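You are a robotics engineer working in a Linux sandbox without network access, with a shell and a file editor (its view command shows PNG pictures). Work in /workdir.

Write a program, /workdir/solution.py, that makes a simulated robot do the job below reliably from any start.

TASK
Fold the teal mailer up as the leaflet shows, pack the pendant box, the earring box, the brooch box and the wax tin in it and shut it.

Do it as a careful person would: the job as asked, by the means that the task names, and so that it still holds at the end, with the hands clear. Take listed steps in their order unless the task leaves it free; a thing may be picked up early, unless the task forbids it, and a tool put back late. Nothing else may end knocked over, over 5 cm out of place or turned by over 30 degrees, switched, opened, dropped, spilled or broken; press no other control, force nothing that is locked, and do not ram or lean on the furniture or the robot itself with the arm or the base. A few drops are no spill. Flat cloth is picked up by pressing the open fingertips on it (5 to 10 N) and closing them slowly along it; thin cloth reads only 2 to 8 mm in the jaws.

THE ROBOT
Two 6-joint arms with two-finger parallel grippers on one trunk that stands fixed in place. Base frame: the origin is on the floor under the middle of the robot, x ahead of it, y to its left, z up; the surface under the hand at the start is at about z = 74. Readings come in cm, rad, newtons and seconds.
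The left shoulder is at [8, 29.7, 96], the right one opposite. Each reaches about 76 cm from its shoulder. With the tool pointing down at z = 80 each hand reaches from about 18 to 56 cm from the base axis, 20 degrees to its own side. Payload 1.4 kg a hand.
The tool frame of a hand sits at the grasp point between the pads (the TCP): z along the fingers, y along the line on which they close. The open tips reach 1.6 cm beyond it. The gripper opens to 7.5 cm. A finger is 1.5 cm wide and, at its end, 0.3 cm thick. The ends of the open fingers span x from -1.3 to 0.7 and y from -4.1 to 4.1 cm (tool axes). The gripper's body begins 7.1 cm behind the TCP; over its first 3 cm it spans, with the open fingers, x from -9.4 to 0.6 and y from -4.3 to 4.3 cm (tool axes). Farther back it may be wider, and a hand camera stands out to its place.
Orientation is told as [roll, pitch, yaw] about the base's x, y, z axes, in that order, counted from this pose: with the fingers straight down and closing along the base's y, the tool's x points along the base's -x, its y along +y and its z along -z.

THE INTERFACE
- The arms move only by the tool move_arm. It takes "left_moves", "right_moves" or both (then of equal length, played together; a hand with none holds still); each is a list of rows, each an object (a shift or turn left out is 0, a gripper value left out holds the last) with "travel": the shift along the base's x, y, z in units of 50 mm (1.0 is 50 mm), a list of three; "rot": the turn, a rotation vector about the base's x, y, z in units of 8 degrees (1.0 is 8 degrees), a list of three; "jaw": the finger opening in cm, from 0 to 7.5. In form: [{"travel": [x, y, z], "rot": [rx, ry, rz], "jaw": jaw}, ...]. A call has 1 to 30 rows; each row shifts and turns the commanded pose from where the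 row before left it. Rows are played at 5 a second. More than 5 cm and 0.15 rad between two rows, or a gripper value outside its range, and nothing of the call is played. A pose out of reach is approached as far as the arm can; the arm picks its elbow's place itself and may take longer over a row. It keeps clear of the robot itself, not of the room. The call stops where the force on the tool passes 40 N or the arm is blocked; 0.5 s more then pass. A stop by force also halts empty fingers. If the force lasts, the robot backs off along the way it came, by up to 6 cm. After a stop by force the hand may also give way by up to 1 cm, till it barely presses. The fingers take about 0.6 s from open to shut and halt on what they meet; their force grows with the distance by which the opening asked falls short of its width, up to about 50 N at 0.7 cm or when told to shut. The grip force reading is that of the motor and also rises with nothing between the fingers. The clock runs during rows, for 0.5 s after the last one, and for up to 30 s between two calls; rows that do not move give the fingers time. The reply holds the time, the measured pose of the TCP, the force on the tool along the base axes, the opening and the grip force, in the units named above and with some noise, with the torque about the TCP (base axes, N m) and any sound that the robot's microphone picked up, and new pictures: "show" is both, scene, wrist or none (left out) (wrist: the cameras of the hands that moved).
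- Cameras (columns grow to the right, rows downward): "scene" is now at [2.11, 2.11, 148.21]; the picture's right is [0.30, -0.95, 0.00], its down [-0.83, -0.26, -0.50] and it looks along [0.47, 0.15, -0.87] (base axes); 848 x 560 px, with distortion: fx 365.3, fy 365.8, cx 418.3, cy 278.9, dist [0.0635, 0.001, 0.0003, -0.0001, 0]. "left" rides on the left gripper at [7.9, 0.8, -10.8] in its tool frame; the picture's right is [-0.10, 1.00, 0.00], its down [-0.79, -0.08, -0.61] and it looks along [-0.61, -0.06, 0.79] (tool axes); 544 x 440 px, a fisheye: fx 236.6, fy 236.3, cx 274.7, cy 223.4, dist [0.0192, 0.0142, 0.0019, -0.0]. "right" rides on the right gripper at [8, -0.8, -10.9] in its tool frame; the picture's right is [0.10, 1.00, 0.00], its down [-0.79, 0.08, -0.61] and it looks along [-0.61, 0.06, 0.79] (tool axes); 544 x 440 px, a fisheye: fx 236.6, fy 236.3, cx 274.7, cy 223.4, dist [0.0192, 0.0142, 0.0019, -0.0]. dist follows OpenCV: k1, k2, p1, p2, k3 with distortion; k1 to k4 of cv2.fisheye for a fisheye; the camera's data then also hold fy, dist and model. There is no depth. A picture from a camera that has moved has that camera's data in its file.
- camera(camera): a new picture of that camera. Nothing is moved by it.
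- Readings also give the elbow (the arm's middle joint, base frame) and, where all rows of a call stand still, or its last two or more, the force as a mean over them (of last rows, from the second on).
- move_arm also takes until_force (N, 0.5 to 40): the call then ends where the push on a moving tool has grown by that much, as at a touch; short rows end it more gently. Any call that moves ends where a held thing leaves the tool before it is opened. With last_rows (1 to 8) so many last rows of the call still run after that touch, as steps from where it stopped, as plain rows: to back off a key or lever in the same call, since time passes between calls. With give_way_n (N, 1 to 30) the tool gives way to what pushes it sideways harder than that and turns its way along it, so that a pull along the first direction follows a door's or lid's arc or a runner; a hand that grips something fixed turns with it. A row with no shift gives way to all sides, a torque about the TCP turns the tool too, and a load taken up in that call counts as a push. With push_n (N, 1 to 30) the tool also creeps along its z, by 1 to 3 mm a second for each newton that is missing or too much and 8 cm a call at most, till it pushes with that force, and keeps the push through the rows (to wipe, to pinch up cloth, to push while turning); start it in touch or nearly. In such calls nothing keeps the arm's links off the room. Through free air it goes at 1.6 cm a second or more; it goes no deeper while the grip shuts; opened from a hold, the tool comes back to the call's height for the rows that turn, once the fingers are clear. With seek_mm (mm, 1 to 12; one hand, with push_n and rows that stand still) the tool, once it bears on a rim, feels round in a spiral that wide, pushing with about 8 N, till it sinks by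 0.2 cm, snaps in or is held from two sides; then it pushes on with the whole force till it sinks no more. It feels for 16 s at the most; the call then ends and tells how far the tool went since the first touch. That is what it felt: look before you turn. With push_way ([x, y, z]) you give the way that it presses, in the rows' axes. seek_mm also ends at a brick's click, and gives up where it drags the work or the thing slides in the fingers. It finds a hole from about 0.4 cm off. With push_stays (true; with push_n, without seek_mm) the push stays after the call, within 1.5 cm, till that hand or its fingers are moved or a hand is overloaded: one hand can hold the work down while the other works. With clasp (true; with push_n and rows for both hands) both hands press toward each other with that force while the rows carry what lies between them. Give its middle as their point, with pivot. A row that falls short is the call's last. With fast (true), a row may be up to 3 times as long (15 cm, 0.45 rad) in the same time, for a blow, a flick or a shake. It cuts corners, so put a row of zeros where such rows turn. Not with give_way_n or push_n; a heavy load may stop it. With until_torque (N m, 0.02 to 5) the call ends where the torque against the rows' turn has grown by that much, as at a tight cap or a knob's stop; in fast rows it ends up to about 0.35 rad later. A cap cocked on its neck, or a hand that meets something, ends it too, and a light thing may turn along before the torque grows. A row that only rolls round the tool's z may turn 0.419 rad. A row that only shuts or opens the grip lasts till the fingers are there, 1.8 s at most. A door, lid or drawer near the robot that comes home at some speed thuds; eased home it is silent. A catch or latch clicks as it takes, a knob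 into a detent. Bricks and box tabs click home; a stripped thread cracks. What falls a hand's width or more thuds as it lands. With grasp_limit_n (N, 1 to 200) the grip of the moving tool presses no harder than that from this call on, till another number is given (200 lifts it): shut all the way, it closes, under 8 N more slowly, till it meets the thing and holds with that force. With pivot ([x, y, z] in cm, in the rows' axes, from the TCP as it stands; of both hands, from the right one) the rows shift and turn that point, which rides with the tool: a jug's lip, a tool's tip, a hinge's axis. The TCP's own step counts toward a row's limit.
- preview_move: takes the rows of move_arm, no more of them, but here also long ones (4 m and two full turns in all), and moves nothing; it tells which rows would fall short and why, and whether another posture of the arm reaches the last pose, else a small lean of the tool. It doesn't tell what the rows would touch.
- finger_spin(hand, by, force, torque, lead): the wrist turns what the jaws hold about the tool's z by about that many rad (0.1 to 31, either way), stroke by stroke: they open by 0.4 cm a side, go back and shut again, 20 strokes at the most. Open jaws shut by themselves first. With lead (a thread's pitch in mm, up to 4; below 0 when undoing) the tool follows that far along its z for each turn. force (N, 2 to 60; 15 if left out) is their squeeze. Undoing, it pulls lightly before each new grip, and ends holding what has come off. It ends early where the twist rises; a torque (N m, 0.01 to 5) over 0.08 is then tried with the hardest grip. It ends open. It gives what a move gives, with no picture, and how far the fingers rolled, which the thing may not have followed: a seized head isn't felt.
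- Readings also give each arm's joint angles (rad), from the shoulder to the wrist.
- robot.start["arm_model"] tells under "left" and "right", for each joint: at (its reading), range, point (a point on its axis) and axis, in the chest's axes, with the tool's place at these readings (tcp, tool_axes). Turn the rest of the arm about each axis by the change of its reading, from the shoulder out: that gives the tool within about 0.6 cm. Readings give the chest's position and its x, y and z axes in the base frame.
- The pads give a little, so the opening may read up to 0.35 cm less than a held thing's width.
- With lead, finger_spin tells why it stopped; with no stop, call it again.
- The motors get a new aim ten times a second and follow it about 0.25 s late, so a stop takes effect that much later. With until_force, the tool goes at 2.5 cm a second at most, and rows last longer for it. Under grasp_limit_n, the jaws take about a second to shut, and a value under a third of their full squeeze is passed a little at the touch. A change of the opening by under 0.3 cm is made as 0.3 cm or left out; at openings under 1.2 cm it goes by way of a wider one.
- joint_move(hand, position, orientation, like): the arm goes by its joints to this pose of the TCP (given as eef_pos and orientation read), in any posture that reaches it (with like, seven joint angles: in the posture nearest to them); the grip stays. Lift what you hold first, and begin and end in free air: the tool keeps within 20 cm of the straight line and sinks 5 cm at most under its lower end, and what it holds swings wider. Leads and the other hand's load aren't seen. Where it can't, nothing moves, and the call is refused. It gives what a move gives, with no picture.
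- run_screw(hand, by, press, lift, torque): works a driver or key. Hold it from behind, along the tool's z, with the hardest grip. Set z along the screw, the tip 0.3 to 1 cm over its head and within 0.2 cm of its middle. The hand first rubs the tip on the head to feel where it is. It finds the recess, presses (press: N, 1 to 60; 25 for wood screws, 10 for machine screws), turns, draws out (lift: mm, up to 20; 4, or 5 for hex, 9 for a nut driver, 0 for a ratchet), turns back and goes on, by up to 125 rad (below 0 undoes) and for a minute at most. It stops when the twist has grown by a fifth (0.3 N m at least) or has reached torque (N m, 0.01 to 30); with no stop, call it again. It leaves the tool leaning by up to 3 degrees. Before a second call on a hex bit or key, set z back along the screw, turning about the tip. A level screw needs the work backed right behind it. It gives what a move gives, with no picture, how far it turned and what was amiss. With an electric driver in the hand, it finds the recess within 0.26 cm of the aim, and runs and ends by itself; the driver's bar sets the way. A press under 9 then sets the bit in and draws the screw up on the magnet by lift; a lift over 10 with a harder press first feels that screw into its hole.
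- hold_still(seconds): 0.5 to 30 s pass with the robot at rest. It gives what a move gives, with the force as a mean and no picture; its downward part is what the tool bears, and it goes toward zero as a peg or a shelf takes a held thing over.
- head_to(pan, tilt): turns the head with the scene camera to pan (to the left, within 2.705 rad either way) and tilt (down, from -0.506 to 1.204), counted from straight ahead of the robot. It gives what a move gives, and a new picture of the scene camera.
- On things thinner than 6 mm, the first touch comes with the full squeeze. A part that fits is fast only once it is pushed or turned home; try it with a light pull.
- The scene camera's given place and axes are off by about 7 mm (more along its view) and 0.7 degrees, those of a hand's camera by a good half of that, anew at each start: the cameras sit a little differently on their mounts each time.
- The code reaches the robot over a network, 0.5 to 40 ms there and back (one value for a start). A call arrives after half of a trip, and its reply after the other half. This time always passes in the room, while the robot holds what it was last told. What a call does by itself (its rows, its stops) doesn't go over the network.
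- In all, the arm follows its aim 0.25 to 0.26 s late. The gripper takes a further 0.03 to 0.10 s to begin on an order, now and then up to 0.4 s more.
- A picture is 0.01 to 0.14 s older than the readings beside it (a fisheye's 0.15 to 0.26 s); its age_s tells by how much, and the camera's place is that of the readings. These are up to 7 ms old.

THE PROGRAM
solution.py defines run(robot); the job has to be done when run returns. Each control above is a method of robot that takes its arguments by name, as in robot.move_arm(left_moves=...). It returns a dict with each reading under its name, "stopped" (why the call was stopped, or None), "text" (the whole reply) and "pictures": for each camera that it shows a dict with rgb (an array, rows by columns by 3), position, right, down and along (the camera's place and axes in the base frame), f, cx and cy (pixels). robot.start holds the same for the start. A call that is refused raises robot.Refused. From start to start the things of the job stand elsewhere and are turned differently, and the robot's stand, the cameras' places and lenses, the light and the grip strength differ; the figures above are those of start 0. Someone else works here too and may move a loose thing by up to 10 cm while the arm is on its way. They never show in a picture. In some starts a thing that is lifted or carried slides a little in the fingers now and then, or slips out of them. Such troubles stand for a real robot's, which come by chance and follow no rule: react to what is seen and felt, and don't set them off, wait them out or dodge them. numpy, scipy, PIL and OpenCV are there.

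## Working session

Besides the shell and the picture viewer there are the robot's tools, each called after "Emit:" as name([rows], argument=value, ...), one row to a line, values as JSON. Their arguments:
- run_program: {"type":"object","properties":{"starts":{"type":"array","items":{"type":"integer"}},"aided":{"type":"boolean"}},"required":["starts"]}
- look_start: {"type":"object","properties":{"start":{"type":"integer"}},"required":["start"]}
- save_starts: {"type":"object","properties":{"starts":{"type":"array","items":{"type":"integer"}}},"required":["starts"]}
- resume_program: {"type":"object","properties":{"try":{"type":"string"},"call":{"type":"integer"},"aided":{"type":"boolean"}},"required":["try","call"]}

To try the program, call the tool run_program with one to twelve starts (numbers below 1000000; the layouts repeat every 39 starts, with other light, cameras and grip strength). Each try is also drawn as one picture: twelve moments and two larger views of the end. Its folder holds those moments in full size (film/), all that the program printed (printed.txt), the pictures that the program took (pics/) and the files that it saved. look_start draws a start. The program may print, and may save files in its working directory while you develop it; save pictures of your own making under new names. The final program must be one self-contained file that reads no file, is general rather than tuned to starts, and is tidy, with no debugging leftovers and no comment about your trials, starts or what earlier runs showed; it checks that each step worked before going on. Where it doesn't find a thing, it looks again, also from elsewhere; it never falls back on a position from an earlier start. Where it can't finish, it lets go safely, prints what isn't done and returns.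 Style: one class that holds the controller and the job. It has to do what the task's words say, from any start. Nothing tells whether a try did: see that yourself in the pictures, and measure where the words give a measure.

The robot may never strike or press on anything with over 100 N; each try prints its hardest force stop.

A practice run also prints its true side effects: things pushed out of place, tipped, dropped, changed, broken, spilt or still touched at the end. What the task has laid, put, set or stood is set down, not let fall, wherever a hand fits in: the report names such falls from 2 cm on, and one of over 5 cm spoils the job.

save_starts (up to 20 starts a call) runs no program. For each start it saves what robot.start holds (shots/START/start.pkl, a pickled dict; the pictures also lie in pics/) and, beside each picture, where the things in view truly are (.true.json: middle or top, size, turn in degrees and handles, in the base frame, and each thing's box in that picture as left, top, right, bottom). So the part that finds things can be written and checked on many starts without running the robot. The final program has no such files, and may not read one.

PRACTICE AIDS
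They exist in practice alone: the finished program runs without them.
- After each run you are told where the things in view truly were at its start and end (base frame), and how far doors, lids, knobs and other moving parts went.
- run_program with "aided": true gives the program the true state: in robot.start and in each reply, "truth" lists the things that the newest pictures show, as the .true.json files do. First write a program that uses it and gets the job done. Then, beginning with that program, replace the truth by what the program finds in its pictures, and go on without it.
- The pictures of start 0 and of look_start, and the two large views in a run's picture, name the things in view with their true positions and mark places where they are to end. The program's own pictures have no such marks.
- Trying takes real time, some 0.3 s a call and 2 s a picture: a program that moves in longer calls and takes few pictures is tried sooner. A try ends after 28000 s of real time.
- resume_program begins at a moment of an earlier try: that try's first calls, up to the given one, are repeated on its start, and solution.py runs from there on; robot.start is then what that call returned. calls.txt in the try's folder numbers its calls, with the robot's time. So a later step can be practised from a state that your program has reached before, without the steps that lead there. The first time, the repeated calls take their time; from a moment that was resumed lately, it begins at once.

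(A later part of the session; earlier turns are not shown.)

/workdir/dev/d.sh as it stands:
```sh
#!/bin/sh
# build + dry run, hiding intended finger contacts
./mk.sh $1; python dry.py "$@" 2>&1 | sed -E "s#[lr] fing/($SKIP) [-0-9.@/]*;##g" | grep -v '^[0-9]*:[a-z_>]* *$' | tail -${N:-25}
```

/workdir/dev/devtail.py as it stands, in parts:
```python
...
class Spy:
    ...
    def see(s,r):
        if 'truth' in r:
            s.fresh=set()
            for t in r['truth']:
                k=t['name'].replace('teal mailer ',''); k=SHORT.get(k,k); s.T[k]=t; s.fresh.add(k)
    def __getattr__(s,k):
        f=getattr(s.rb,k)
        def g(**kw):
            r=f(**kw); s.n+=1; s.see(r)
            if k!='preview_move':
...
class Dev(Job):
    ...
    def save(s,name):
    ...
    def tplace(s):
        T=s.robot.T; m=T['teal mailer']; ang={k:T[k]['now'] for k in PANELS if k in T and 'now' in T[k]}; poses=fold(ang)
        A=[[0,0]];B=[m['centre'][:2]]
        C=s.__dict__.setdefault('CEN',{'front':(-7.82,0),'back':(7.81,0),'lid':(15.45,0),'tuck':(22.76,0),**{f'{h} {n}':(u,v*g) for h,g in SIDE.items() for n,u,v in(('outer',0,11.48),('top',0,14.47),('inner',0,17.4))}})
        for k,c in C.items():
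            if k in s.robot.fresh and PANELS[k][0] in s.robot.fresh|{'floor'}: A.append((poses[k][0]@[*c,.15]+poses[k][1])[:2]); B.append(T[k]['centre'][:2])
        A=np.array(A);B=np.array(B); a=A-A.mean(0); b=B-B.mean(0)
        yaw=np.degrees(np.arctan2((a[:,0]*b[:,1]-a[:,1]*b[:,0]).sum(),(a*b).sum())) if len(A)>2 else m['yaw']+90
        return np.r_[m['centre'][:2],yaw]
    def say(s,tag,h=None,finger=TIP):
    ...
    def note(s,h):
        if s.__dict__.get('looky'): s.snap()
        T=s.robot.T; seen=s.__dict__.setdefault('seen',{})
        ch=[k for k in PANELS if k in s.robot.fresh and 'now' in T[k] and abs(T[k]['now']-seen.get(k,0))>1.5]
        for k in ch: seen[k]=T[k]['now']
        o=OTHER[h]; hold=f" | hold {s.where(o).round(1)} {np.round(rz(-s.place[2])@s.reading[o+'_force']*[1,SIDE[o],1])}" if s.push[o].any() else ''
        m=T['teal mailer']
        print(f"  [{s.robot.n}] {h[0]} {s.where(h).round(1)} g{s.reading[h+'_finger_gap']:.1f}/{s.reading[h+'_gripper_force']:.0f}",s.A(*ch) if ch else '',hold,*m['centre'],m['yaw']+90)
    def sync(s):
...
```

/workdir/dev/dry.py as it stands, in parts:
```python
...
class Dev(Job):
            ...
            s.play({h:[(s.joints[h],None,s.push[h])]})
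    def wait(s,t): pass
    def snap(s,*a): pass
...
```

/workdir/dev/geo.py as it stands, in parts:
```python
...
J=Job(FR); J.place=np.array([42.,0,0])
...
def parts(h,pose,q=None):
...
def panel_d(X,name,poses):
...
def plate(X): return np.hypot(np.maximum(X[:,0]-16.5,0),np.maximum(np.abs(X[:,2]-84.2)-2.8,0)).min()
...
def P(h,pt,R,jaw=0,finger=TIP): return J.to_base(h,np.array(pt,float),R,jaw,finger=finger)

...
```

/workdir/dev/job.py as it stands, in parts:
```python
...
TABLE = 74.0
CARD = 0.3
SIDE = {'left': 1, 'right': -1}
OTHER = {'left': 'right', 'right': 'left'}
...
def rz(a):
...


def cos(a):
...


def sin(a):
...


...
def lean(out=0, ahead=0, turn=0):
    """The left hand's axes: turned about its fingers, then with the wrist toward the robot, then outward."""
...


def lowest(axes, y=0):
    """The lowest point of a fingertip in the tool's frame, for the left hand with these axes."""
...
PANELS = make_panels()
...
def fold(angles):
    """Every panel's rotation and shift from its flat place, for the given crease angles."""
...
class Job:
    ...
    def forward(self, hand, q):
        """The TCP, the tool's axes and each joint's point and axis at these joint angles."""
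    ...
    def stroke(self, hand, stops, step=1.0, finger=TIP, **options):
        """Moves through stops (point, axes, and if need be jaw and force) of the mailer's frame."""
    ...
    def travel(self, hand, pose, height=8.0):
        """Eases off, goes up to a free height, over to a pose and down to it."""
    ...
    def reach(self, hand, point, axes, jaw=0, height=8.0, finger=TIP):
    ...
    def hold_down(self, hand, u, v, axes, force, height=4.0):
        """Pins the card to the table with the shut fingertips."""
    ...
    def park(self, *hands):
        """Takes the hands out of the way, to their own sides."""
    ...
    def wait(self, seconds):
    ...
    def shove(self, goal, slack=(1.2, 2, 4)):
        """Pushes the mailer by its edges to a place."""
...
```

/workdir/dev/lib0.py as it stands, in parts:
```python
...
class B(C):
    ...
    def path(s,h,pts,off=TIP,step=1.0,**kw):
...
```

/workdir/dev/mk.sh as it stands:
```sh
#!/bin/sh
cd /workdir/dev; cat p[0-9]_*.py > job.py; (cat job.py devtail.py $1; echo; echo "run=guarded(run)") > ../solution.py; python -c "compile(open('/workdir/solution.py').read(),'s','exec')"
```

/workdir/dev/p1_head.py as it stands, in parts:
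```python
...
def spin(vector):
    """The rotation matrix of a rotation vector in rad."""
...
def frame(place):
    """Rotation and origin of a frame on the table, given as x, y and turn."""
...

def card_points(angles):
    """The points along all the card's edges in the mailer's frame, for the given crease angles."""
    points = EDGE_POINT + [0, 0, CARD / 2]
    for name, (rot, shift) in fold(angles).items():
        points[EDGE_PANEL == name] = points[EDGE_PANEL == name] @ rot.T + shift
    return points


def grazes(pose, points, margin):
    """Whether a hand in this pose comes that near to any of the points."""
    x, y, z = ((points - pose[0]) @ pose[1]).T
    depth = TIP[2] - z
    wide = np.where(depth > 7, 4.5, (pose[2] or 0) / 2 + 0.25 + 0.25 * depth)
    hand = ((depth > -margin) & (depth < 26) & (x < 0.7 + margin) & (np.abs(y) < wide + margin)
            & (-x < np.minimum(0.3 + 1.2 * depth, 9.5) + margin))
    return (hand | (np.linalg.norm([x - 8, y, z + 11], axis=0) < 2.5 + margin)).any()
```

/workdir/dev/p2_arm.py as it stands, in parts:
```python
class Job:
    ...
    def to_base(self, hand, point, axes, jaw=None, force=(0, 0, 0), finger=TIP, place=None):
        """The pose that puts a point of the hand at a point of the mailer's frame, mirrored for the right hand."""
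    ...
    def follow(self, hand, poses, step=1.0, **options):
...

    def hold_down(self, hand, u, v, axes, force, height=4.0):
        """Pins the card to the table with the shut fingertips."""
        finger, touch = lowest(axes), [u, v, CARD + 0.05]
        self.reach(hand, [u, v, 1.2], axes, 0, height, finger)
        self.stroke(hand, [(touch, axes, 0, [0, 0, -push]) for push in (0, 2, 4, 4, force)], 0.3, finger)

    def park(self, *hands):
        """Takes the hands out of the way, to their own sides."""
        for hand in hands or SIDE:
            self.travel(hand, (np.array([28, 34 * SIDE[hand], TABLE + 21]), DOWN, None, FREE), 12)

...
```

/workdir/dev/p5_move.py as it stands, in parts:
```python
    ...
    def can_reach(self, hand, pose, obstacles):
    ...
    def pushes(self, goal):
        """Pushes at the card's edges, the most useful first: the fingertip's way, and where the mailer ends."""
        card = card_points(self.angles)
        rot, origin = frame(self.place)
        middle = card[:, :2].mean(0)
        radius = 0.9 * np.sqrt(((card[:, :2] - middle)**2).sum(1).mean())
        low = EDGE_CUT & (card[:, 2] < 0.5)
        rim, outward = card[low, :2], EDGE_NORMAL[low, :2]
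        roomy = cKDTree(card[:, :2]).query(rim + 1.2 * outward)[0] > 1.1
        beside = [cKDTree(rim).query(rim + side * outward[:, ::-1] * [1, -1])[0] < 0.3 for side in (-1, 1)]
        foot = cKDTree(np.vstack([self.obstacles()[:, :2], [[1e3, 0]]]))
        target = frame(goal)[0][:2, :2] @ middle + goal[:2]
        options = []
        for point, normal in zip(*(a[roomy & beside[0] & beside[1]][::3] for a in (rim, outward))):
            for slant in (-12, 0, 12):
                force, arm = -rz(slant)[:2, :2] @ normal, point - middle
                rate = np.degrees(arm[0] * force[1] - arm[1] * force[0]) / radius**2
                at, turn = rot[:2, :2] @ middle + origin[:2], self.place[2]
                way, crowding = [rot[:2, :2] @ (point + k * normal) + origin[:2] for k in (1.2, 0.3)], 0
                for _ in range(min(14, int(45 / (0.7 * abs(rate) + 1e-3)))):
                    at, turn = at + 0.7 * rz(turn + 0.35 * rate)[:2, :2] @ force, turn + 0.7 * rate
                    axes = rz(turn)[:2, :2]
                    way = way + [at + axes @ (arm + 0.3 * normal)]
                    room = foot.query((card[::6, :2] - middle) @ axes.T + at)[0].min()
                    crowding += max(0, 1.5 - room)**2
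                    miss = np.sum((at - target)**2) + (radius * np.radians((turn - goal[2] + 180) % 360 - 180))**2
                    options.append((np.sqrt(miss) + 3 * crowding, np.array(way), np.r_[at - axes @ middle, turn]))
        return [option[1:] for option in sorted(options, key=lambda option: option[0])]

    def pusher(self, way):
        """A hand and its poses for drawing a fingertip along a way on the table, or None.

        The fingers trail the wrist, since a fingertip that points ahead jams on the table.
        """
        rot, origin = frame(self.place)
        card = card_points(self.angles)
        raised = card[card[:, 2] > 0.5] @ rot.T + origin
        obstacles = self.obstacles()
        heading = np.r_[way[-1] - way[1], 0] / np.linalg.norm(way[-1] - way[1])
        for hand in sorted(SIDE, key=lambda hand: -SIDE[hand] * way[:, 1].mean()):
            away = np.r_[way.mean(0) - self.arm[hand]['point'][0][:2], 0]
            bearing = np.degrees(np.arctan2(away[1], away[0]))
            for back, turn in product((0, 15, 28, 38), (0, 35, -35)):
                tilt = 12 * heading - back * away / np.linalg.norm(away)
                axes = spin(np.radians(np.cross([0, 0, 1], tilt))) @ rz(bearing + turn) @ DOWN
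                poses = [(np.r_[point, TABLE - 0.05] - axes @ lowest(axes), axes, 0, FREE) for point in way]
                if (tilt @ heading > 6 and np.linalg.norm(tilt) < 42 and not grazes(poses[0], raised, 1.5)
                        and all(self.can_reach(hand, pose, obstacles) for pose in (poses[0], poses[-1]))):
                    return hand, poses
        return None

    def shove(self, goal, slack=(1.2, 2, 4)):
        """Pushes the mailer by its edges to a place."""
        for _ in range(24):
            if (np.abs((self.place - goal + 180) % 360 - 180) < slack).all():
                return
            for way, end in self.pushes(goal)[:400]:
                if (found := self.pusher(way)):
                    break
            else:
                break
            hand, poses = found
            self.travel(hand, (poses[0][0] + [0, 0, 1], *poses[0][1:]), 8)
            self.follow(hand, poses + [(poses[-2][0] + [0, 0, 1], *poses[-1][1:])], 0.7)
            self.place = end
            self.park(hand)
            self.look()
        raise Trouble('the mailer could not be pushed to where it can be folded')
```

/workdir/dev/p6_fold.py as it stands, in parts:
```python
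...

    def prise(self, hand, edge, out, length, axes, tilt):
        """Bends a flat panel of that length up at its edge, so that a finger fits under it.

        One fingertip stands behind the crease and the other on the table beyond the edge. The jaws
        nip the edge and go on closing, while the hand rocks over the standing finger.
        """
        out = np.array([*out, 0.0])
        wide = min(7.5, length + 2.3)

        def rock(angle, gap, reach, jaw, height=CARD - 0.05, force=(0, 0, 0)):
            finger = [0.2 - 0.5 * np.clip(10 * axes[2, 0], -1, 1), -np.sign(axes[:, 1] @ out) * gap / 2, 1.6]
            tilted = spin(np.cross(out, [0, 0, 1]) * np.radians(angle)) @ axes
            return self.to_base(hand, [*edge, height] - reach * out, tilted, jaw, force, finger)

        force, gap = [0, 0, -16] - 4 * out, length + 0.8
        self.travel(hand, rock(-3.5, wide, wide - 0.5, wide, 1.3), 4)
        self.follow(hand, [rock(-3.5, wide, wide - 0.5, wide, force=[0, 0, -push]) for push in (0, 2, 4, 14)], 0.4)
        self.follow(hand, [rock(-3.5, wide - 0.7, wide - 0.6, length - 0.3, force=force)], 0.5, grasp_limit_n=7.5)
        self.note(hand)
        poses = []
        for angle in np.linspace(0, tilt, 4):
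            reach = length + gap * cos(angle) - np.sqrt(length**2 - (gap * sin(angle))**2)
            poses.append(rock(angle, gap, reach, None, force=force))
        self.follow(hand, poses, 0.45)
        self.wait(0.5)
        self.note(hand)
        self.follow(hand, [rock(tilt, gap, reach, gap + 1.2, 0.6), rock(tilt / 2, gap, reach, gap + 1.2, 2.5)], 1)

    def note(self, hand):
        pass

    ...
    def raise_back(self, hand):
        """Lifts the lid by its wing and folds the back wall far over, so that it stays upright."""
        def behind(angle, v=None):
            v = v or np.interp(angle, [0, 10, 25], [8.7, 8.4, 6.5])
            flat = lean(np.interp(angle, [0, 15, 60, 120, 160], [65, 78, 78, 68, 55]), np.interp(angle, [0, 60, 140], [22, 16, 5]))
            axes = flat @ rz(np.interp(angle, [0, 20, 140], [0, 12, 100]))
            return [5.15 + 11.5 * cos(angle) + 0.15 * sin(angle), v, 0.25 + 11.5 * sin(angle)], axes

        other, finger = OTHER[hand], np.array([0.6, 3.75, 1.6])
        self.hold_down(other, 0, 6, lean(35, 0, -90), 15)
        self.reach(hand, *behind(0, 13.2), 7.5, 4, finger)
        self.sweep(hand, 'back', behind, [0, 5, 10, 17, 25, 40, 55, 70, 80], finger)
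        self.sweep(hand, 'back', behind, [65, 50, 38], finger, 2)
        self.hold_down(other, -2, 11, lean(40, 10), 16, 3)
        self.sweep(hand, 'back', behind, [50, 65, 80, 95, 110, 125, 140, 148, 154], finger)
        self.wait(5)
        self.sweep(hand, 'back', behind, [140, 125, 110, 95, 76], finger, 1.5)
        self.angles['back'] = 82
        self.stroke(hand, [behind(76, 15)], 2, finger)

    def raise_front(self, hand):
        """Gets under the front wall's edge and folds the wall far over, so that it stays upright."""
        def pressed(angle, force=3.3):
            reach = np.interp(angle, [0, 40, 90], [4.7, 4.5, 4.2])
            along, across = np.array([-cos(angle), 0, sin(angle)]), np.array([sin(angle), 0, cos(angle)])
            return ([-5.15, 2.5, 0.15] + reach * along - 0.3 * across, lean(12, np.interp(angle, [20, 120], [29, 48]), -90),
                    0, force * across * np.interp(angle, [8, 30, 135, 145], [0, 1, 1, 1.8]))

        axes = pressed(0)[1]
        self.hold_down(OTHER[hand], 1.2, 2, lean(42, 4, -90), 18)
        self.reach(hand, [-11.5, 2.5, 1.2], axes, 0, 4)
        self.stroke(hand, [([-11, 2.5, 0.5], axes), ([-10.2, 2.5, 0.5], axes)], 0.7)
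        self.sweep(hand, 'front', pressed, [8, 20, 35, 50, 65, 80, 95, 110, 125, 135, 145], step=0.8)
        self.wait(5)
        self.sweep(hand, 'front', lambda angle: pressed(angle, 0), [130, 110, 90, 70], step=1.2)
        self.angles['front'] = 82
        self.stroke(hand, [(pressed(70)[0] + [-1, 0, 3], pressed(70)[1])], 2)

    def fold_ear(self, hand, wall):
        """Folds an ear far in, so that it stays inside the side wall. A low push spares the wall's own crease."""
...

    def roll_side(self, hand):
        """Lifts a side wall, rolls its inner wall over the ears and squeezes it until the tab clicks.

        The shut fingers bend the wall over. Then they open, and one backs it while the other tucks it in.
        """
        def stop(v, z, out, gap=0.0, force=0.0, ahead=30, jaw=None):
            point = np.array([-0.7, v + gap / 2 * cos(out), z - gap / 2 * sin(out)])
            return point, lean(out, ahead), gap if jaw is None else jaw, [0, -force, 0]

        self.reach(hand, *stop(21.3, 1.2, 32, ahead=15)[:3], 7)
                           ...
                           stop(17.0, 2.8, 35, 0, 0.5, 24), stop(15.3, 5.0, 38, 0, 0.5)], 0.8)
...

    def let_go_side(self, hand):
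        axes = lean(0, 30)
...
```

View /tmp/a.png

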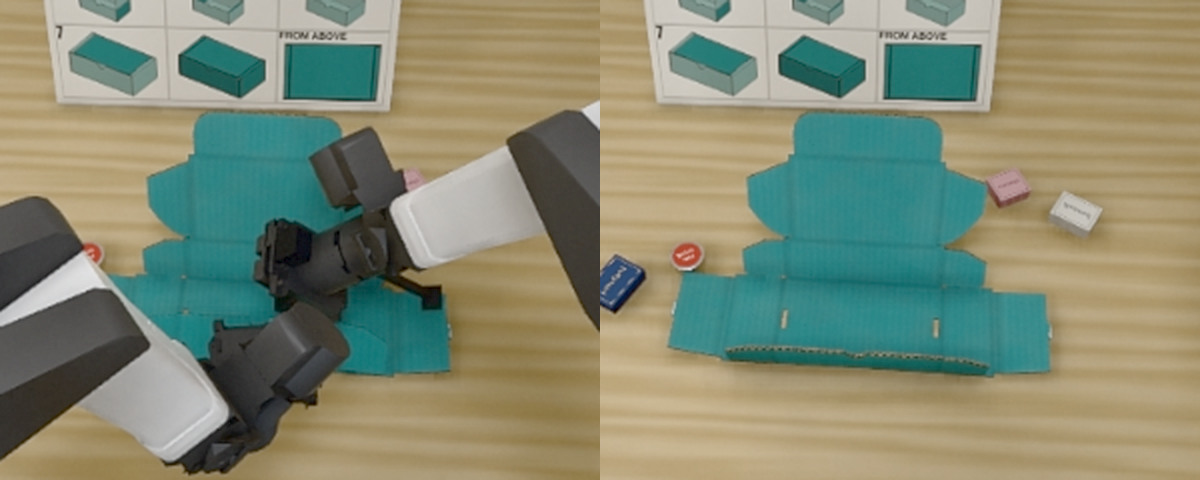

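```bash
cd /workdir/dev; python - <<'EOF'
s=open('p6_fold.py').read()
s=s.replace("rock(-3.5,","rock(-6,").replace("1.2, 2, lean(42, 4, -90), 18)","0.2, 2.8, lean(44, 4, -90), 18)")
i=s.index("    def roll_side"); k=s.index("    def let_go_side")
s=s[:i]+'''    def roll_side(self, hand, Z=0, F=1.5):
        """Lifts a side wall, rolls its inner wall over the ears and squeezes it until the tab clicks.

        The shut fingers bend the wall over. Then they open, and one backs it while the other tucks it in.
        """
        def stop(v, z, out, gap=0.0, force=0.0, ahead=30, jaw=None):
            point = np.array([-0.7, v + gap / 2 * cos(out), z - gap / 2 * sin(out)])
            return point, lean(out, ahead), gap if jaw is None else jaw, [0, -force, 0]

        self.reach(hand, *stop(21.3, 1.2, 40, ahead=15)[:3], 7)
        self.stroke(hand, [stop(20.8, 0.45, 40, ahead=15), stop(19.3, 0.45, 40, ahead=15), stop(19.1, 1.8, 42, 0, 0.2, 15),
                           stop(18.3, 4.0, 44, 0, 0.4, 20), stop(16.5, 6.5, 44, 0, 0.5), stop(14, 8.5, 42, 0, 0.5),
                           stop(11, 9.6, 40, 0, 0.5), stop(8, 9.7, 35, 0, 0.5)], 0.8)
        self.wait(3)
        self.note(hand)
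        self.stroke(hand, [stop(12, 9.6, 40), stop(16, 8.5, 40), stop(18.5, 6, 40), stop(17, 3.2, 40)], 1.5)
        self.note(hand)
        self.stroke(hand, [stop(12.8, 3.6, 40, 0, 0.5), stop(11, 4.3, 38, 0, 1), stop(9.4, 4.8, 35, 0, F)], 0.7)
        self.note(hand)
        self.stroke(hand, [stop(9.3, 5.6, 35, 0, F), stop(9.0, 6.6 + Z / 2, 32, 0, F), stop(8.4, 7.3 + Z, 28, 0, F)], 0.4)
        self.note(hand)
        self.stroke(hand, [stop(7.7, 7.2 + Z, 20, 0, F), stop(7.1, 6.7 + Z, 10, 0, F), stop(6.8, 6.2 + Z / 2, 0, 0, F * 0.6)], 0.3)
        self.note(hand)
        self.stroke(hand, [stop(6.7, 6.2, 0, gap, 0.6, jaw=max(0, gap - 0.7)) for gap in np.arange(0.7, 3.6, 0.7)]
                    + [stop(6.7, 6.2, 0, 3.6, 0.6)], 0.6)
        self.stroke(hand, [stop(6.6, 6.0, 20, 3.6, 0.6), stop(6.5, 5.7, 20, 2.8, 1)], 0.5)
        self.note(hand)
        self.stroke(hand, [stop(6.4, 5.0, 15, 2.8, 1), stop(6.6, 4.2, 10, 2.5, 1.2)], 0.3)
        self.note(hand)
        self.stroke(hand, [stop(7.0, 3.5, 5, 2.0, 1.5), stop(7.5, 3.0, 2, 1.5, 1.5)], 0.3)
        self.note(hand)
        self.stroke(hand, [stop(8.0, 2.6, 0, 1.0, 1.5, jaw=0)] * 5, grasp_limit_n=30)
        self.note(hand)
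        self.angles.update({f'{hand} {name}': 90 for name in ('outer', 'top', 'inner', 'front ear', 'back ear')})

'''+s[k:]
open('p6_fold.py','w').write(s)
s=open('devtail.py').read()
s=s.replace("""if s.push[o].any() else ''
        m=T['teal mailer']""","""if s.push[o].any() and s.__dict__.get('verbose') else ''
        m=T['teal mailer']; pl=(*m['centre'][:2],m['yaw']+90); old=s.__dict__.get('pl',(0,0,0)); pl=s.__dict__.update(pl=pl) or pl if np.abs(np.subtract(pl,old)*[1,1,.15]).max()>.25 else ()""").replace("hold,*m['centre'],m['yaw']+90)","hold,*pl)")
open('devtail.py','w').write(s)
EOF
cat > e7.py <<'EOF'
def run(robot):
    j=Dev(robot,'040_start33/back'); L,R='left','right'; j.sync(); j.chunk=30
    for h in SIDE:
        j.prise(h,(-2.5,19.97),(0,1),5.0,lean(0,20,0),30); j.angles[h+' inner']=13; j.park(h); j.sync()
    j.say('chains')
    j.raise_front(L); j.park(); j.sync(); j.save('front')
    for h in SIDE:
        j.hold_down(OTHER[h],-.3,3,lean(42,4,-90),16,8)
        j.fold_ear(h,'back')
        j.fold_ear(h,'front'); j.park(); j.sync()
    j.save('ears'); j.looky=True
    for h,Z,F in ((L,0,1.5),(R,-.4,2.2)):
        j.hold_down(OTHER[h],0,5,lean(25,8,-90),15,9)
        j.roll_side(h,Z,F); j.let_go_side(h)
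        j.park(); j.note(h); j.save(h)
EOF
SKIP="left inner|right inner|front" ./d.sh e7.py | cut -c1-300
```

```text
6:raise_front  LR body/body 0.7@727/135;
14:roll_side  l fing/left front ear -0.1@781/82; LR body/body 2.4@775/82;
14:roll_side  LR body/body 2.2@775/82;
dry ok
```

```bash
cd /workdir/dev; cat > /tmp/s6.py <<'EOF'
import sys; sys.path.insert(0,'/workdir/dev')
from geo import *
J.place=np.array([41.5,0,0]); res=[]
def push(angle,v,out,ah,turn):
    along, across = np.array([-cos(angle), 0, sin(angle)]), np.array([sin(angle), 0, cos(angle)])
    return P('left',np.array([-5.15,v,.15])+4.2*along-.3*across+[.8,0,0],lean(out,ah,turn))
poses=fold({'back':82})
PU={(v,o,a,t):push(140,v,o,a,t) for v in(2.5,) for o in(12,22,30) for a in(42,48) for t in(-90,-105,-75)}
PD={}
for k,p in PU.items():
    d,sp,q=parts('left',p); B=np.vstack([d[x] for x in('body','cam','wrist')]); 
    if sp>.06 and B[:,2].min()-TABLE>1.5 and plate(B)>2.5: PD[k]=np.vstack(list(d.values()))[::3]
for u,v,o,a,t in product((0.2,1.2),(2,3),(42,47),(0,4,8),(-90,-105,-75)):
    ax=lean(o,a,t); p=P('right',[u,v,.35],ax,0,lowest(ax)); d,sp,q=parts('right',p); X=np.vstack([d[x] for x in('fA','fB','body','cam','wrist')])
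    lid=min(panel_d(X[::2],n,poses).min() for n in('back','lid','tuck','right wing','right back ear')); tab=d['cam'][:,2].min()-TABLE
    T=cKDTree(X)
    for k,Y in PD.items():
        lr=T.query(Y,distance_upper_bound=6)[0].min(); res.append((round(min(lid-.2,lr-.5,tab),1),(u,v,o,a,t),k,round(lid,1),round(lr,1),round(tab,1)))
res.sort(reverse=True)
for r in res[:8]: print(r)
print([r for r in res if r[1]==(1.2,2,42,4,-90) and r[2]==(2.5,12,48,-90)])
EOF
python /tmp/s6.py
```

```text
(np.float64(1.5), (1.2, 3, 42, 8, -90), (2.5, 30, 48, -105), np.float64(1.7), np.float64(2.1), np.float64(2.6))
(np.float64(1.5), (1.2, 3, 42, 8, -90), (2.5, 22, 48, -105), np.float64(1.7), np.float64(2.0), np.float64(2.6))
(np.float64(1.5), (1.2, 2, 42, 8, -90), (2.5, 30, 48, -105), np.float64(1.7), np.float64(2.0), np.float64(2.6))
(np.float64(1.4), (1.2, 3, 47, 8, -90), (2.5, 30, 48, -105), np.float64(1.6), np.float64(2.4), np.float64(1.4))
(np.float64(1.4), (1.2, 3, 47, 8, -90), (2.5, 30, 42, -105), np.float64(1.6), np.float64(2.0), np.float64(1.4))
(np.float64(1.4), (1.2, 3, 47, 8, -90), (2.5, 22, 48, -105), np.float64(1.6), np.float64(2.1), np.float64(1.4))
(np.float64(1.4), (1.2, 3, 47, 8, -90), (2.5, 12, 48, -105), np.float64(1.6), np.float64(2.0), np.float64(1.4))
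(np.float64(1.4), (1.2, 2, 47, 8, -90), (2.5, 30, 48, -105), np.float64(1.6), np.float64(2.2), np.float64(1.4))
[(np.float64(0.7), (1.2, 2, 42, 4, -90), (2.5, 12, 48, -90), np.float64(1.1), np.float64(1.2), np.float64(2.7))]
```

```bash
cd /workdir/dev; python - <<'EOF'
s=open('p6_fold.py').read()
s=s.replace("0.2, 2.8, lean(44, 4, -90), 18)","0.9, 2.8, lean(43, 8, -90), 18)")
s=s.replace("""            return ([-5.15, 2.5, 0.15] + reach * along - 0.3 * across, lean(12, np.interp(angle, [20, 120], [29, 48]), -90),
""","""            late = np.interp(angle, [20, 120], [0, 1])
            return ([-5.15, 2.5, 0.15] + reach * along - 0.3 * across, lean(12 + 10 * late, 29 + 19 * late, -90 - 15 * late),
""")
open('p6_fold.py','w').write(s)
EOF
SKIP="left inner|right inner|front" ./d.sh e7.py | cut -c1-300
```

```text
6:raise_front  r body/front 0.9@728/95; LR body/body 2.2@728/135;
14:roll_side  l fing/left front ear -0.1@782/82; LR body/body 2.4@776/82;
14:roll_side  LR body/body 2.2@776/82;
dry ok
```

Emit:
resume_program(try="040_start33", call=103, aided=true)

```text
start 33: the program ran to its end; ended at 207 s after 4 calls; force stops 1, the hardest at 40 N; side effects: mailer left side is still touched; mailer left inner is still touched; picture: runs/043_start33/film.png
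truly, at the start (base frame, cm): teal mailer middle [42.1, 2.7, 74.1], turned -84.0 degrees; pendant box middle [45.8, 27.1, 74.9], turned -30.0 degrees; teal mailer inside top [42.5, 2.7, 74.3], turned -84.0 degrees; earring box middle [59.0, -16.9, 74.9], turned -66.0 degrees; brooch box middle [55.1, -24.2, 74.9], turned 57.0 degrees; wax tin middle [47.3, 19.7, 74.8], turned -55.0 degrees; teal mailer right front ear middle [35.5, -8.7, 74.1], turned to -0.0 degrees (shut 90.0, open 0.0); teal mailer right outer wall middle [43.2, -8.8, 74.1], turned to -0.0 degrees (shut 90.0, open 0.0); teal mailer front wall middle [34.4, 1.9, 74.1], turned to 0.0 degrees (shut 90.0, open 0.0); teal mailer right wall top middle [43.5, -11.7, 74.1], turned to -0.0 degrees (shut 90.0, open 0.0); teal mailer right inner wall middle [43.8, -14.6, 74.1], turned to -0.0 degrees (shut 90.0, open 0.0); teal mailer right back ear middle [50.8, -7.2, 74.1], turned to 0.0 degrees (shut 90.0, open 0.0); teal mailer left front ear middle [33.5, 12.6, 74.1], turned to -0.0 degrees (shut 90.0, open 0.0); teal mailer back wall middle [49.9, 3.4, 74.1], turned to -0.0 degrees (shut 90.0, open 0.0); teal mailer left outer wall middle [41.0, 14.1, 74.1], turned to -0.0 degrees (shut 90.0, open 0.0); teal mailer right lid wing middle [58.5, -5.4, 74.1], turned to 0.0 degrees (shut 90.0, open 0.0)
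truly, at the end (base frame, cm): teal mailer middle [40.9, 0.4, 74.2], turned -93.0 degrees; pendant box middle [45.8, 27.1, 74.9], turned -30.0 degrees; teal mailer inside top [41.3, 0.4, 74.3], turned -93.0 degrees; earring box middle [59.0, -16.9, 74.9], turned -66.0 degrees; brooch box middle [55.1, -24.2, 74.9], turned 57.0 degrees; wax tin middle [48.3, 19.6, 74.8], turned -56.0 degrees; teal mailer left inner wall middle [41.8, 17.8, 74.2], turned to 0.0 degrees (shut 90.0, open 0.0); teal mailer left wall top middle [41.6, 14.9, 74.1], turned to 0.4 degrees (shut 90.0, open 0.0); teal mailer left outer wall middle [41.5, 11.9, 74.1], turned to -0.1 degrees (shut 90.0, open 0.0); teal mailer left front ear middle [33.9, 11.5, 74.7], turned to 0.0 degrees (shut 90.0, open 0.0); teal mailer left back ear middle [47.6, 10.8, 76.5], turned to -1.1 degrees (shut 90.0, open 0.0); teal mailer left lid wing middle [50.0, 9.5, 83.9], turned to 14.5 degrees (shut 90.0, open 0.0); teal mailer front wall middle [33.2, 0.8, 74.7], turned to 12.6 degrees (shut 90.0, open 0.0); teal mailer back wall middle [47.1, 0.1, 76.6], turned to 67.7 degrees (shut 90.0, open 0.0); teal mailer lid middle [50.0, -0.1, 83.7], turned to -0.1 degrees (shut 90.0, open 0.0); teal mailer tuck flap middle [52.7, -0.2, 90.4], turned to 0.3 degrees (shut 90.0, open 0.0)
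truly, parts that move: teal mailer right front ear turns from 90 (shut) to 0 (open) degrees: -0 at the start, -0 to 1.2 on the way, 1.2 at the end; teal mailer right outer wall turns from 90 (shut) to 0 (open) degrees: -0 at the start, -0 to -0 on the way, 0 at the end; teal mailer front wall turns from 90 (shut) to 0 (open) degrees: 0 at the start, 0 to 12.6 on the way, 12.6 at the end; teal mailer right wall top turns from 90 (shut) to 0 (open) degrees: -0 at the start, -0 to -0 on the way, -0 at the end; teal mailer right inner wall turns from 90 (shut) to 0 (open) degrees: -0 at the start, -0 to 0.1 on the way, 0.1 at the end; teal mailer right back ear turns from 90 (shut) to 0 (open) degrees: 0 at the start, -1.1 to 0 on the way, -1.1 at the end; teal mailer left front ear turns from 90 (shut) to 0 (open) degrees: -0 at the start, -0 to -0 on the way, 0 at the end; teal mailer back wall turns from 90 (shut) to 0 (open) degrees: -0 at the start, -0 to 67.7 on the way, 67.7 at the end
  [107] stopped in row 2 (left hand): the force on the tool passed its limit at 40 N (the readings are from after the stop); the commanded pose is now the measured one stopped in row 2 (left hand): the force on the tool passed its limit at 40 N (the readings are from after the stop); the commanded pose is now the mea
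TROUBLE a move was cut short (stopped in row 2 (left hand): the force on the tool passed its limit run:883 > prise:677 > follow:356 > play:868 > play:303
```

```bash
cd /workdir/dev; python - <<'EOF'
s=open('p2_arm.py').read()
i=s.index("    def hold_down"); k=s.index("    def park")
s=s[:i]+'''    def bear(self, hand, pressing, force):
        """Touches down gently and presses until the arm reads that force. Gives the push that does it."""
        push = force / 3
        self.follow(hand, [pressing(k * push) for k in (0, 0.3, 0.6, 0.6, 1)], 0.3)
        push += np.clip((force - self.reading[f'{hand}_force'][2]) / 1.3, -push, 0.6 * force)
        self.follow(hand, [pressing(push)])
        return push

    def hold_down(self, hand, u, v, axes, force, height=4.0):
        """Pins the card to the table with the shut fingertips."""
        finger = lowest(axes)
        self.reach(hand, [u, v, 1.2], axes, 0, height, finger)
        self.bear(hand, lambda push: self.to_base(hand, [u, v, CARD + 0.05], axes, 0, [0, 0, -push], finger), force)

'''+s[k:]
open('p2_arm.py','w').write(s)
s=open('p6_fold.py').read()
s=s.replace("        force, gap = [0, 0, -16] - 4 * out, length + 0.8\n","")
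s=s.replace("        self.follow(hand, [rock(-6, wide, wide - 0.5, wide, force=[0, 0, -push]) for push in (0, 2, 4, 14)], 0.4)\n",
"        push = self.bear(hand, lambda push: rock(-6, wide, wide - 0.5, wide, force=[0, 0, -push]), 19)\n        force, gap = [0, 0, -push] - 3 * out, length + 0.8\n")
s=s.replace("poses.append(rock(angle, gap, reach, None, force=force))","poses.append(rock(angle, gap, reach, None, force=force - [0, 0, 3 * min(1, angle / 10)]))")
s=s.replace("lean(35, 0, -90), 15)","lean(35, 0, -90), 20)").replace("lean(40, 10), 16, 3)","lean(40, 10), 21, 3)").replace("lean(43, 8, -90), 18)","lean(43, 8, -90), 23)")
open('p6_fold.py','w').write(s)
s=open('devtail.py').read()
s=s.replace("""s.T[k]=t; s.fresh.add(k)
""","""s.T[k]=t; s.fresh.add(k)
            if 'back' not in s.fresh and {'lid','teal mailer'}<=s.fresh:
                m=s.T['teal mailer']; d=rz(-m['yaw']-90)@np.subtract(s.T['lid']['centre'],m['centre']); l=s.T['lid']['now']
                s.T['back']=dict(now=round(np.degrees(np.arctan2(d[2],d[0]-5.15)-np.arctan2(4.98*sin(l),5.32+4.98*cos(l))),1),fake=1); s.fresh.add('back')
""").replace("if k in s.robot.fresh and PANELS[k][0]","if k in s.robot.fresh and 'fake' not in T[k] and PANELS[k][0]")
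open('devtail.py','w').write(s)
s=open('dry.py').read()
s=s.replace("        s.D=D\n","        for h in SIDE: s.reading[h+'_force']=-1.3*s.push[h][:3]\n        s.D=D\n")
open('dry.py','w').write(s)
EOF
cat > e7.py <<'EOF'
def run(robot):
    j=Dev(robot,'039_start33/shoved'); L,R='left','right'; j.sync(); j.chunk=30
    j.prise(R,(-10.5,4),(-1,0),5.35,lean(15,0,-90),29); j.angles['front']=14; j.park(R); j.sync()
    j.prise(L,(16.3,12.13),(0,1),4.5,lean(0,35,0),24); j.angles['left wing']=15; j.sync(); j.looky=True
    j.raise_back(L); j.note(L); j.park(); j.sync(); j.say('back'); j.looky=False
    j.shove(np.array([41.5,0,0])); j.say('shoved'); j.save('back')
    for h in SIDE:
        j.prise(h,(-2.5,19.97),(0,1),5.0,lean(0,20,0),30); j.angles[h+' inner']=13; j.park(h); j.sync()
    j.say('chains')
    j.raise_front(L); j.park(); j.sync(); j.say('front'); j.save('front')
    for h in SIDE:
        j.hold_down(OTHER[h],-.3,3,lean(42,4,-90),20,8)
        j.fold_ear(h,'back')
        j.fold_ear(h,'front'); j.park(); j.sync()
    j.say('ears'); j.save('ears'); j.looky=True
    for h,Z,F in ((L,0,1.5),(R,-.4,2.2)):
        j.hold_down(OTHER[h],0,5,lean(25,8,-90),20,9)
        j.roll_side(h,Z,F); j.let_go_side(h)
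        j.park(); j.note(h); j.save(h)
EOF
SKIP="left inner|right inner|front|lid|left wing" ./d.sh e7.py | cut -c1-200
```

```text
5:raise_back   l fing/tuck 0.4@717/140;
6:shove r wrist/right wing 0.1@660/82; r body/right wing -0.1@660/82; r fing/right back ear 0.2@660/82; r fing/right wing -0.1@660/82; r body/lid 0.3@660/82;
6:shove l wrist/left wing -0.1@660/82; l body/left wing -0.1@660/82; l wrist/lid 0.2@660/82; l wrist/tuck -0.1@660/82;
10:raise_front  r body/front 0.9@736/95; LR body/body 2.2@736/135;
18:roll_side  l fing/left front ear -0.1@790/82; LR body/body 2.4@784/82;
18:roll_side  LR body/body 2.2@784/82;
dry ok
```

Emit:
resume_program(try="039_start33", call=60, aided=true)

```text
start 33: the program ran to its end; ended at 471 s after 172 calls; force stops 0; side effects: none; picture: runs/044_start33/film.png
truly, at the start (base frame, cm): teal mailer middle [42.1, 2.7, 74.1], turned -84.0 degrees; pendant box middle [45.8, 27.1, 74.9], turned -30.0 degrees; teal mailer inside top [42.5, 2.7, 74.3], turned -84.0 degrees; earring box middle [59.0, -16.9, 74.9], turned -66.0 degrees; brooch box middle [55.1, -24.2, 74.9], turned 57.0 degrees; wax tin middle [47.3, 19.7, 74.8], turned -55.0 degrees; teal mailer right front ear middle [35.5, -8.7, 74.1], turned to -0.0 degrees (shut 90.0, open 0.0); teal mailer right outer wall middle [43.2, -8.8, 74.1], turned to -0.0 degrees (shut 90.0, open 0.0); teal mailer front wall middle [34.4, 1.9, 74.1], turned to 0.0 degrees (shut 90.0, open 0.0); teal mailer right wall top middle [43.5, -11.7, 74.1], turned to -0.0 degrees (shut 90.0, open 0.0); teal mailer right inner wall middle [43.8, -14.6, 74.1], turned to -0.0 degrees (shut 90.0, open 0.0); teal mailer right back ear middle [50.8, -7.2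, 74.1], turned to 0.0 degrees (shut 90.0, open 0.0); teal mailer left front ear middle [33.5, 12.6, 74.1], turned to -0.0 degrees (shut 90.0, open 0.0); teal mailer back wall middle [49.9, 3.4, 74.1], turned to -0.0 degrees (shut 90.0, open 0.0); teal mailer left outer wall middle [41.0, 14.1, 74.1], turned to -0.0 degrees (shut 90.0, open 0.0); teal mailer right lid wing middle [58.5, -5.4, 74.1], turned to 0.0 degrees (shut 90.0, open 0.0)
truly, at the end (base frame, cm): teal mailer middle [41.3, -0.3, 74.1], turned -89.0 degrees; pendant box middle [45.8, 27.1, 74.9], turned -30.0 degrees; teal mailer inside top [41.7, -0.3, 74.3], turned -89.0 degrees; earring box middle [59.0, -16.9, 74.9], turned -66.0 degrees; brooch box middle [55.1, -24.2, 74.9], turned 57.0 degrees; wax tin middle [47.3, 19.7, 74.8], turned -55.0 degrees; teal mailer right inner wall middle [41.7, -17.7, 74.2], turned to 0.5 degrees (shut 90.0, open 0.0); teal mailer left inner wall middle [40.9, 17.0, 74.2], turned to -0.1 degrees (shut 90.0, open 0.0); teal mailer right front ear middle [33.9, -11.2, 74.2], turned to 1.0 degrees (shut 90.0, open 0.0); teal mailer right wall top middle [41.7, -14.8, 74.2], turned to -0.2 degrees (shut 90.0, open 0.0); teal mailer left wall top middle [41.0, 14.1, 74.2], turned to 0.0 degrees (shut 90.0, open 0.0); teal mailer left front ear middle [33.4, 10.2, 74.2], turned to 0.0 degrees (shut 90.0, open 0.0); teal mailer right outer wall middle [41.6, -11.8, 74.2], turned to 0.1 degrees (shut 90.0, open 0.0); teal mailer left outer wall middle [41.1, 11.2, 74.2], turned to 0.1 degrees (shut 90.0, open 0.0); teal mailer left lid wing middle [48.9, 9.4, 84.2], turned to 6.0 degrees (shut 90.0, open 0.0); teal mailer right lid wing middle [49.6, -9.8, 84.1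], turned to 0.0 degrees (shut 90.0, open 0.0)
truly, parts that move: teal mailer right front ear turns from 90 (shut) to 0 (open) degrees: -0 at the start, -0 to 2.1 on the way, 1 at the end; teal mailer right outer wall turns from 90 (shut) to 0 (open) degrees: -0 at the start, -0 to 2.2 on the way, 0.1 at the end; teal mailer front wall turns from 90 (shut) to 0 (open) degrees: 0 at the start, 0 to 0.1 on the way, 0 at the end; teal mailer right wall top turns from 90 (shut) to 0 (open) degrees: -0 at the start, -0.4 to 0.5 on the way, -0.2 at the end; teal mailer right inner wall turns from 90 (shut) to 0 (open) degrees: -0 at the start, -0 to 0.6 on the way, 0.5 at the end; teal mailer right back ear turns from 90 (shut) to 0 (open) degrees: 0 at the start, -6.7 to 134 on the way, 77.4 at the end; teal mailer left front ear turns from 90 (shut) to 0 (open) degrees: -0 at the start, -0 to -0 on the way, 0 at the end; teal mailer back wall turns from 90 (shut) to 0 (open) degrees: -0 at the start, -0.1 to 79.5 on the way, 74 at the end
  [65] r [-7.6  3.7  0.4] g5.8/2   35.9 0.2 2.0
  [67] r [-5.4  3.4  1.6] g5.0/0   37.7 0.5 4.0
  [74] l [16.4  9.7  0.1] g5.1/5  
  [76] l [16.4  9.   1.2] g4.0/0 Lwing=4.4  37.7 0.1 4.0
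  [84] l [ 5.   5.4 13.5] g7.5/0 back=74.6 lid=7.9 Lwing=14.3  37.8 -0.1 2.0
  [90] l [-8.   6.1  5.7] g7.5/0 back=137.9 lid=13.4 RbackE=-4.0 Lwing=6.8  37.2 -0.3 5.0
  [94] l [ 5.3 13.8 13.6] g7.5/0 back=79.5 RbackE=-1.1 
back [97] RfrontE=1.4 Lwing=6.8 P [37.2 -0.3  4.8]
  look: expected [39.2 -0.3 -6.6] is [39.  -0.5 -2.2]
  look: expected [40.3 -0.3  8. ] is [40.6 -0.3  8.1]
  look: expected [41.3  0.   1.6] is [41.4 -0.1  2.5]
shoved [109] RfrontE=1.3 Lwing=6.2 P [40.8  0.1  2.7]
== saved back call 110 t 202.7
  [114] l [-2.2 17.   0.2] g5.5/1 back=70.6 lid=0.3  40.8 0.1 3.0
  [116] l [-2.  15.4  1.5] g4.7/0   41.2 -1.3 3.0
  [123] r [-2.2 17.2  0.1] g5.5/1  
  [125] r [-2.2 16.   1.4] g4.6/0   41.1 -0.5 2.0
chains [128] RfrontE=1.2 Lwing=6.2 P [41.1 -0.3  2. ]
  [134] l [-2.2  3.1  2.1] g0.0/0  
front [140] RfrontE=1.2 Lwing=6.1 P [41.1 -0.3  2. ]
== saved front call 141 t 269.3
  [146] l [2.7 6.1 1.8] g0.0/0 back=75.2 LbackE=134.2 
  [151] l [-3.   6.   1.7] g0.0/0 LbackE=77.9 
  [162] r [2.7 6.2 1.8] g0.0/44 RbackE=134.0 
  [167] r [-2.9  6.2  1.6] g0.0/44 RbackE=77.5 
ears [173] RfrontE=1.1 Lwing=6.1 P [41.3 -0.4  1.3]
== saved ears call 174 t 370.7
  [181] l [-0.8  7.7  9.9] g0.0/0  
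  [183] l [-0.8 17.   3.3] g0.0/0  
  [185] l [-0.8  8.9  5. ] g0.0/0  
  [187] l [-0.8  7.8  7.5] g0.0/0  
  [189] l [-0.7  6.2  6.3] g0.0/0  
  [192] l [-0.7  7.5  5.5] g2.9/0  
  [194] l [-0.7  7.2  4.2] g2.6/0  
  [196] l [-0.5  7.4  3.3] g1.6/0  
  [198] l [-0.6  7.8  2.8] g0.0/11  
  [202] l [-13.5  34.7  19.4] g2.6/0  
== saved left call 203 t 420.9
  [210] r [-0.8  8.   9.9] g0.0/45  
  [212] r [-0.8 17.3  3.4] g0.0/44  
  [214] r [-0.8  8.9  5.1] g0.0/45  
  [216] r [-0.8  7.9  7.3] g0.0/44  
  [218] r [-0.7  6.3  6.3] g0.0/45  
  [221] r [-0.8  7.6  5.4] g2.7/0  
  [223] r [-0.6  7.5  4.4] g2.6/0  
  [225] r [-0.6  7.7  3.3] g1.4/0  
  [227] r [-0.5  7.9  2.9] g0.0/27  
  [231] r [-14.7  33.2  19.4] g2.6/0  
== saved right call 232 t 470.7
```

```bash
cd /workdir/dev
python - <<'EOF'
s=open('p6_fold.py').read()
i=s.index("    def prise"); k=s.index("    def note")
s=s[:i]+'''    def prise(self, hand, edge, out, length, axes, tilt, start=-3.5):
        """Bends a flat panel of that length up at its edge, so that a finger fits under it.

        One fingertip stands behind the crease and the other on the table beyond the edge. The jaws
        nip the edge and go on closing, while the hand rocks over the standing finger. Tells whether
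        they held it to the end.
        """
        out = np.array([*out, 0.0])
        wide, gap = min(7.5, length + 2.3), length + 0.8

        def rock(angle, gap, reach, jaw, height=CARD - 0.05, force=(0, 0, 0)):
            finger = [0.2 - 0.5 * np.clip(10 * axes[2, 0], -1, 1), -np.sign(axes[:, 1] @ out) * gap / 2, 1.6]
            tilted = spin(np.cross(out, [0, 0, 1]) * np.radians(angle)) @ axes
            return self.to_base(hand, [*edge, height] - reach * out, tilted, jaw, force, finger)

        self.travel(hand, rock(start, wide, wide - 0.5, wide, 1.3), 4)
        push = self.bear(hand, lambda push: rock(start, wide, wide - 0.5, wide, force=[0, 0, -push]), 23)
        force = [0, 0, -push - 1] - 4 * out
        self.follow(hand, [rock(start, wide - 0.7, wide - 0.6, length - 0.3, force=force)], 0.5, grasp_limit_n=7.5)
        poses = []
        for angle in np.linspace(max(0, start), tilt, 4):
            reach = length + gap * cos(angle) - np.sqrt(length**2 - (gap * sin(angle))**2)
            poses.append(rock(angle, gap, reach, None, force=force))
        self.follow(hand, poses, 0.45)
        self.wait(0.5)
        self.note(hand)
        held = self.reading[f'{hand}_finger_gap'] > length
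        self.follow(hand, [rock(tilt, gap, reach, gap + 1.2, 0.6), rock(tilt / 2, gap, reach, gap + 1.2, 2.5)], 1)
        return held

'''+s[k:]
open('p6_fold.py','w').write(s)
s=open('p1_head.py').read()
s=s.replace("    return (hand | (np.linalg.norm([x - 8, y, z + 11], axis=0) < 2.5 + margin)).any()",
"""    camera = np.linalg.norm([x - 8, y, z + 11], axis=0) < 2.5 + margin
    return (hand | camera | (np.linalg.norm([x + 4.4, y, z + 20], axis=0) < 8.5 + margin)).any()
""").replace("\n\n\n\ndef card_points","\n\n\ndef card_points")
open('p1_head.py','w').write(s)
s=open('p5_move.py').read()
s=s.replace("def pusher(self, way):","def pusher(self, way, end):").replace("self.pusher(way)","self.pusher(way, end)")
s=s.replace("""        rot, origin = frame(self.place)
        card = card_points(self.angles)
        raised = card[card[:, 2] > 0.5] @ rot.T + origin
""","""        card = card_points(self.angles)
        raised = [card[card[:, 2] > 0.5] @ rot.T + origin for rot, origin in (frame(self.place), frame(end))]
""").replace("""np.linalg.norm(tilt) < 42 and not grazes(poses[0], raised, 1.5)
                        and all(self.can_reach(hand, pose, obstacles) for pose in (poses[0], poses[-1]))):""",
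"""np.linalg.norm(tilt) < 42 and not any(grazes(poses[k], raised[k], 1.5) for k in (0, -1))
                        and all(self.can_reach(hand, poses[k], obstacles) for k in (0, -1))):""")
open('p5_move.py','w').write(s)
s=open('dry.py').read()
s=s.replace("    def wait(s,t): pass","""    def pusher(s,way,end):
        r=Job.pusher(s,way,end)
        if r: F,O=frame(s.place); print('push',r[0],((np.r_[way[1],74]-O)@F)[:2].round(1),'->',end.round(1),'tool z',r[1][0][1][:,2].round(2))
        return r
    def wait(s,t): pass""")
open('dry.py','w').write(s)
EOF
python - <<'EOF'
import sys; sys.path.insert(0,'/workdir/dev')
from geo import *
p=P('left',[0,0,0],lean(0,0,0)); d,sp,q=parts('left',p)
for k in('wrist','body'): X=(d[k]-p[0])@p[1]; print(k,X.min(0),X.max(0))
_,_,Pt,A=J.forward('left',q); print(((Pt-p[0])@p[1])[3:])
EOF
cat > e7.py <<'EOF'
def run(robot):
    j=Dev(robot,'039_start33/shoved'); L,R='left','right'; j.sync(); j.chunk=30
    def prise(h,name,*a):
        for start in (-3.5,0,-2.5):
            held=j.prise(h,*a,start); j.angles[name]=13; j.park(h); j.sync()
            if held or j.angles[name]>10: break
    prise(R,'front',(-10.5,4),(-1,0),5.35,lean(15,0,-90),29)
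    prise(L,'left wing',(16.3,12.13),(0,1),4.5,lean(0,35,0),24)
    j.raise_back(L); j.park(); j.sync(); j.say('back')
    j.shove(np.array([41.5,0,0])); j.say('shoved'); j.save('back')
    for h in SIDE: prise(h,h+' inner',(-2.5,19.97),(0,1),5.0,lean(0,20,0),30)
    j.say('chains')
    j.raise_front(L); j.park(); j.sync(); j.say('front'); j.save('front')
    for h in SIDE:
        j.hold_down(OTHER[h],-.3,3,lean(42,4,-90),20,8)
        j.fold_ear(h,'back')
        j.fold_ear(h,'front'); j.park(); j.sync()
    j.say('ears'); j.save('ears'); j.looky=True
    for h,Z,F in ((L,0,1.5),(R,-.4,2.2)):
        j.hold_down(OTHER[h],0,5,lean(25,8,-90),20,9)
        j.roll_side(h,Z,F); j.let_go_side(h)
        j.park(); j.note(h); j.save(h)
EOF
SKIP="left inner|right inner|front|lid|left wing" ./d.sh e7.py | cut -c1-200
```

```text
wrist [-11.9  -6.4 -27.6] [ -0.2   4.4 -13.5]
body [ -9.4  -4.3 -17. ] [ 0.6  4.3 -7.1]
[[ -4.4   0.  -24. ]
 [ -7.6  -2.3 -16.6]
 [ -4.4   0.  -13.1]]
push left [-5.1 17.7] -> [37.8 -0.2 -8.6] tool z [-0.2 -0.  -1. ]
push right [ -5.  -18.2] -> [39.9 -0.   8.3] tool z [-0.2  0.  -1. ]
push left [-5.1 17.7] -> [41.2 -0.1 -2.6] tool z [-0.2 -0.1 -1. ]
9:raise_back   l fing/tuck 0.4@719/140;
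10:shove r wrist/right wing -0.1@660/82; r body/right wing -0.1@660/82; r fing/right wing -0.1@660/82;
13:raise_front  r body/front 0.9@738/95; LR body/body 2.2@738/135;
21:roll_side  l fing/left front ear -0.1@792/82; LR body/body 2.4@786/82;
21:roll_side  LR body/body 2.2@786/82;
dry ok
```

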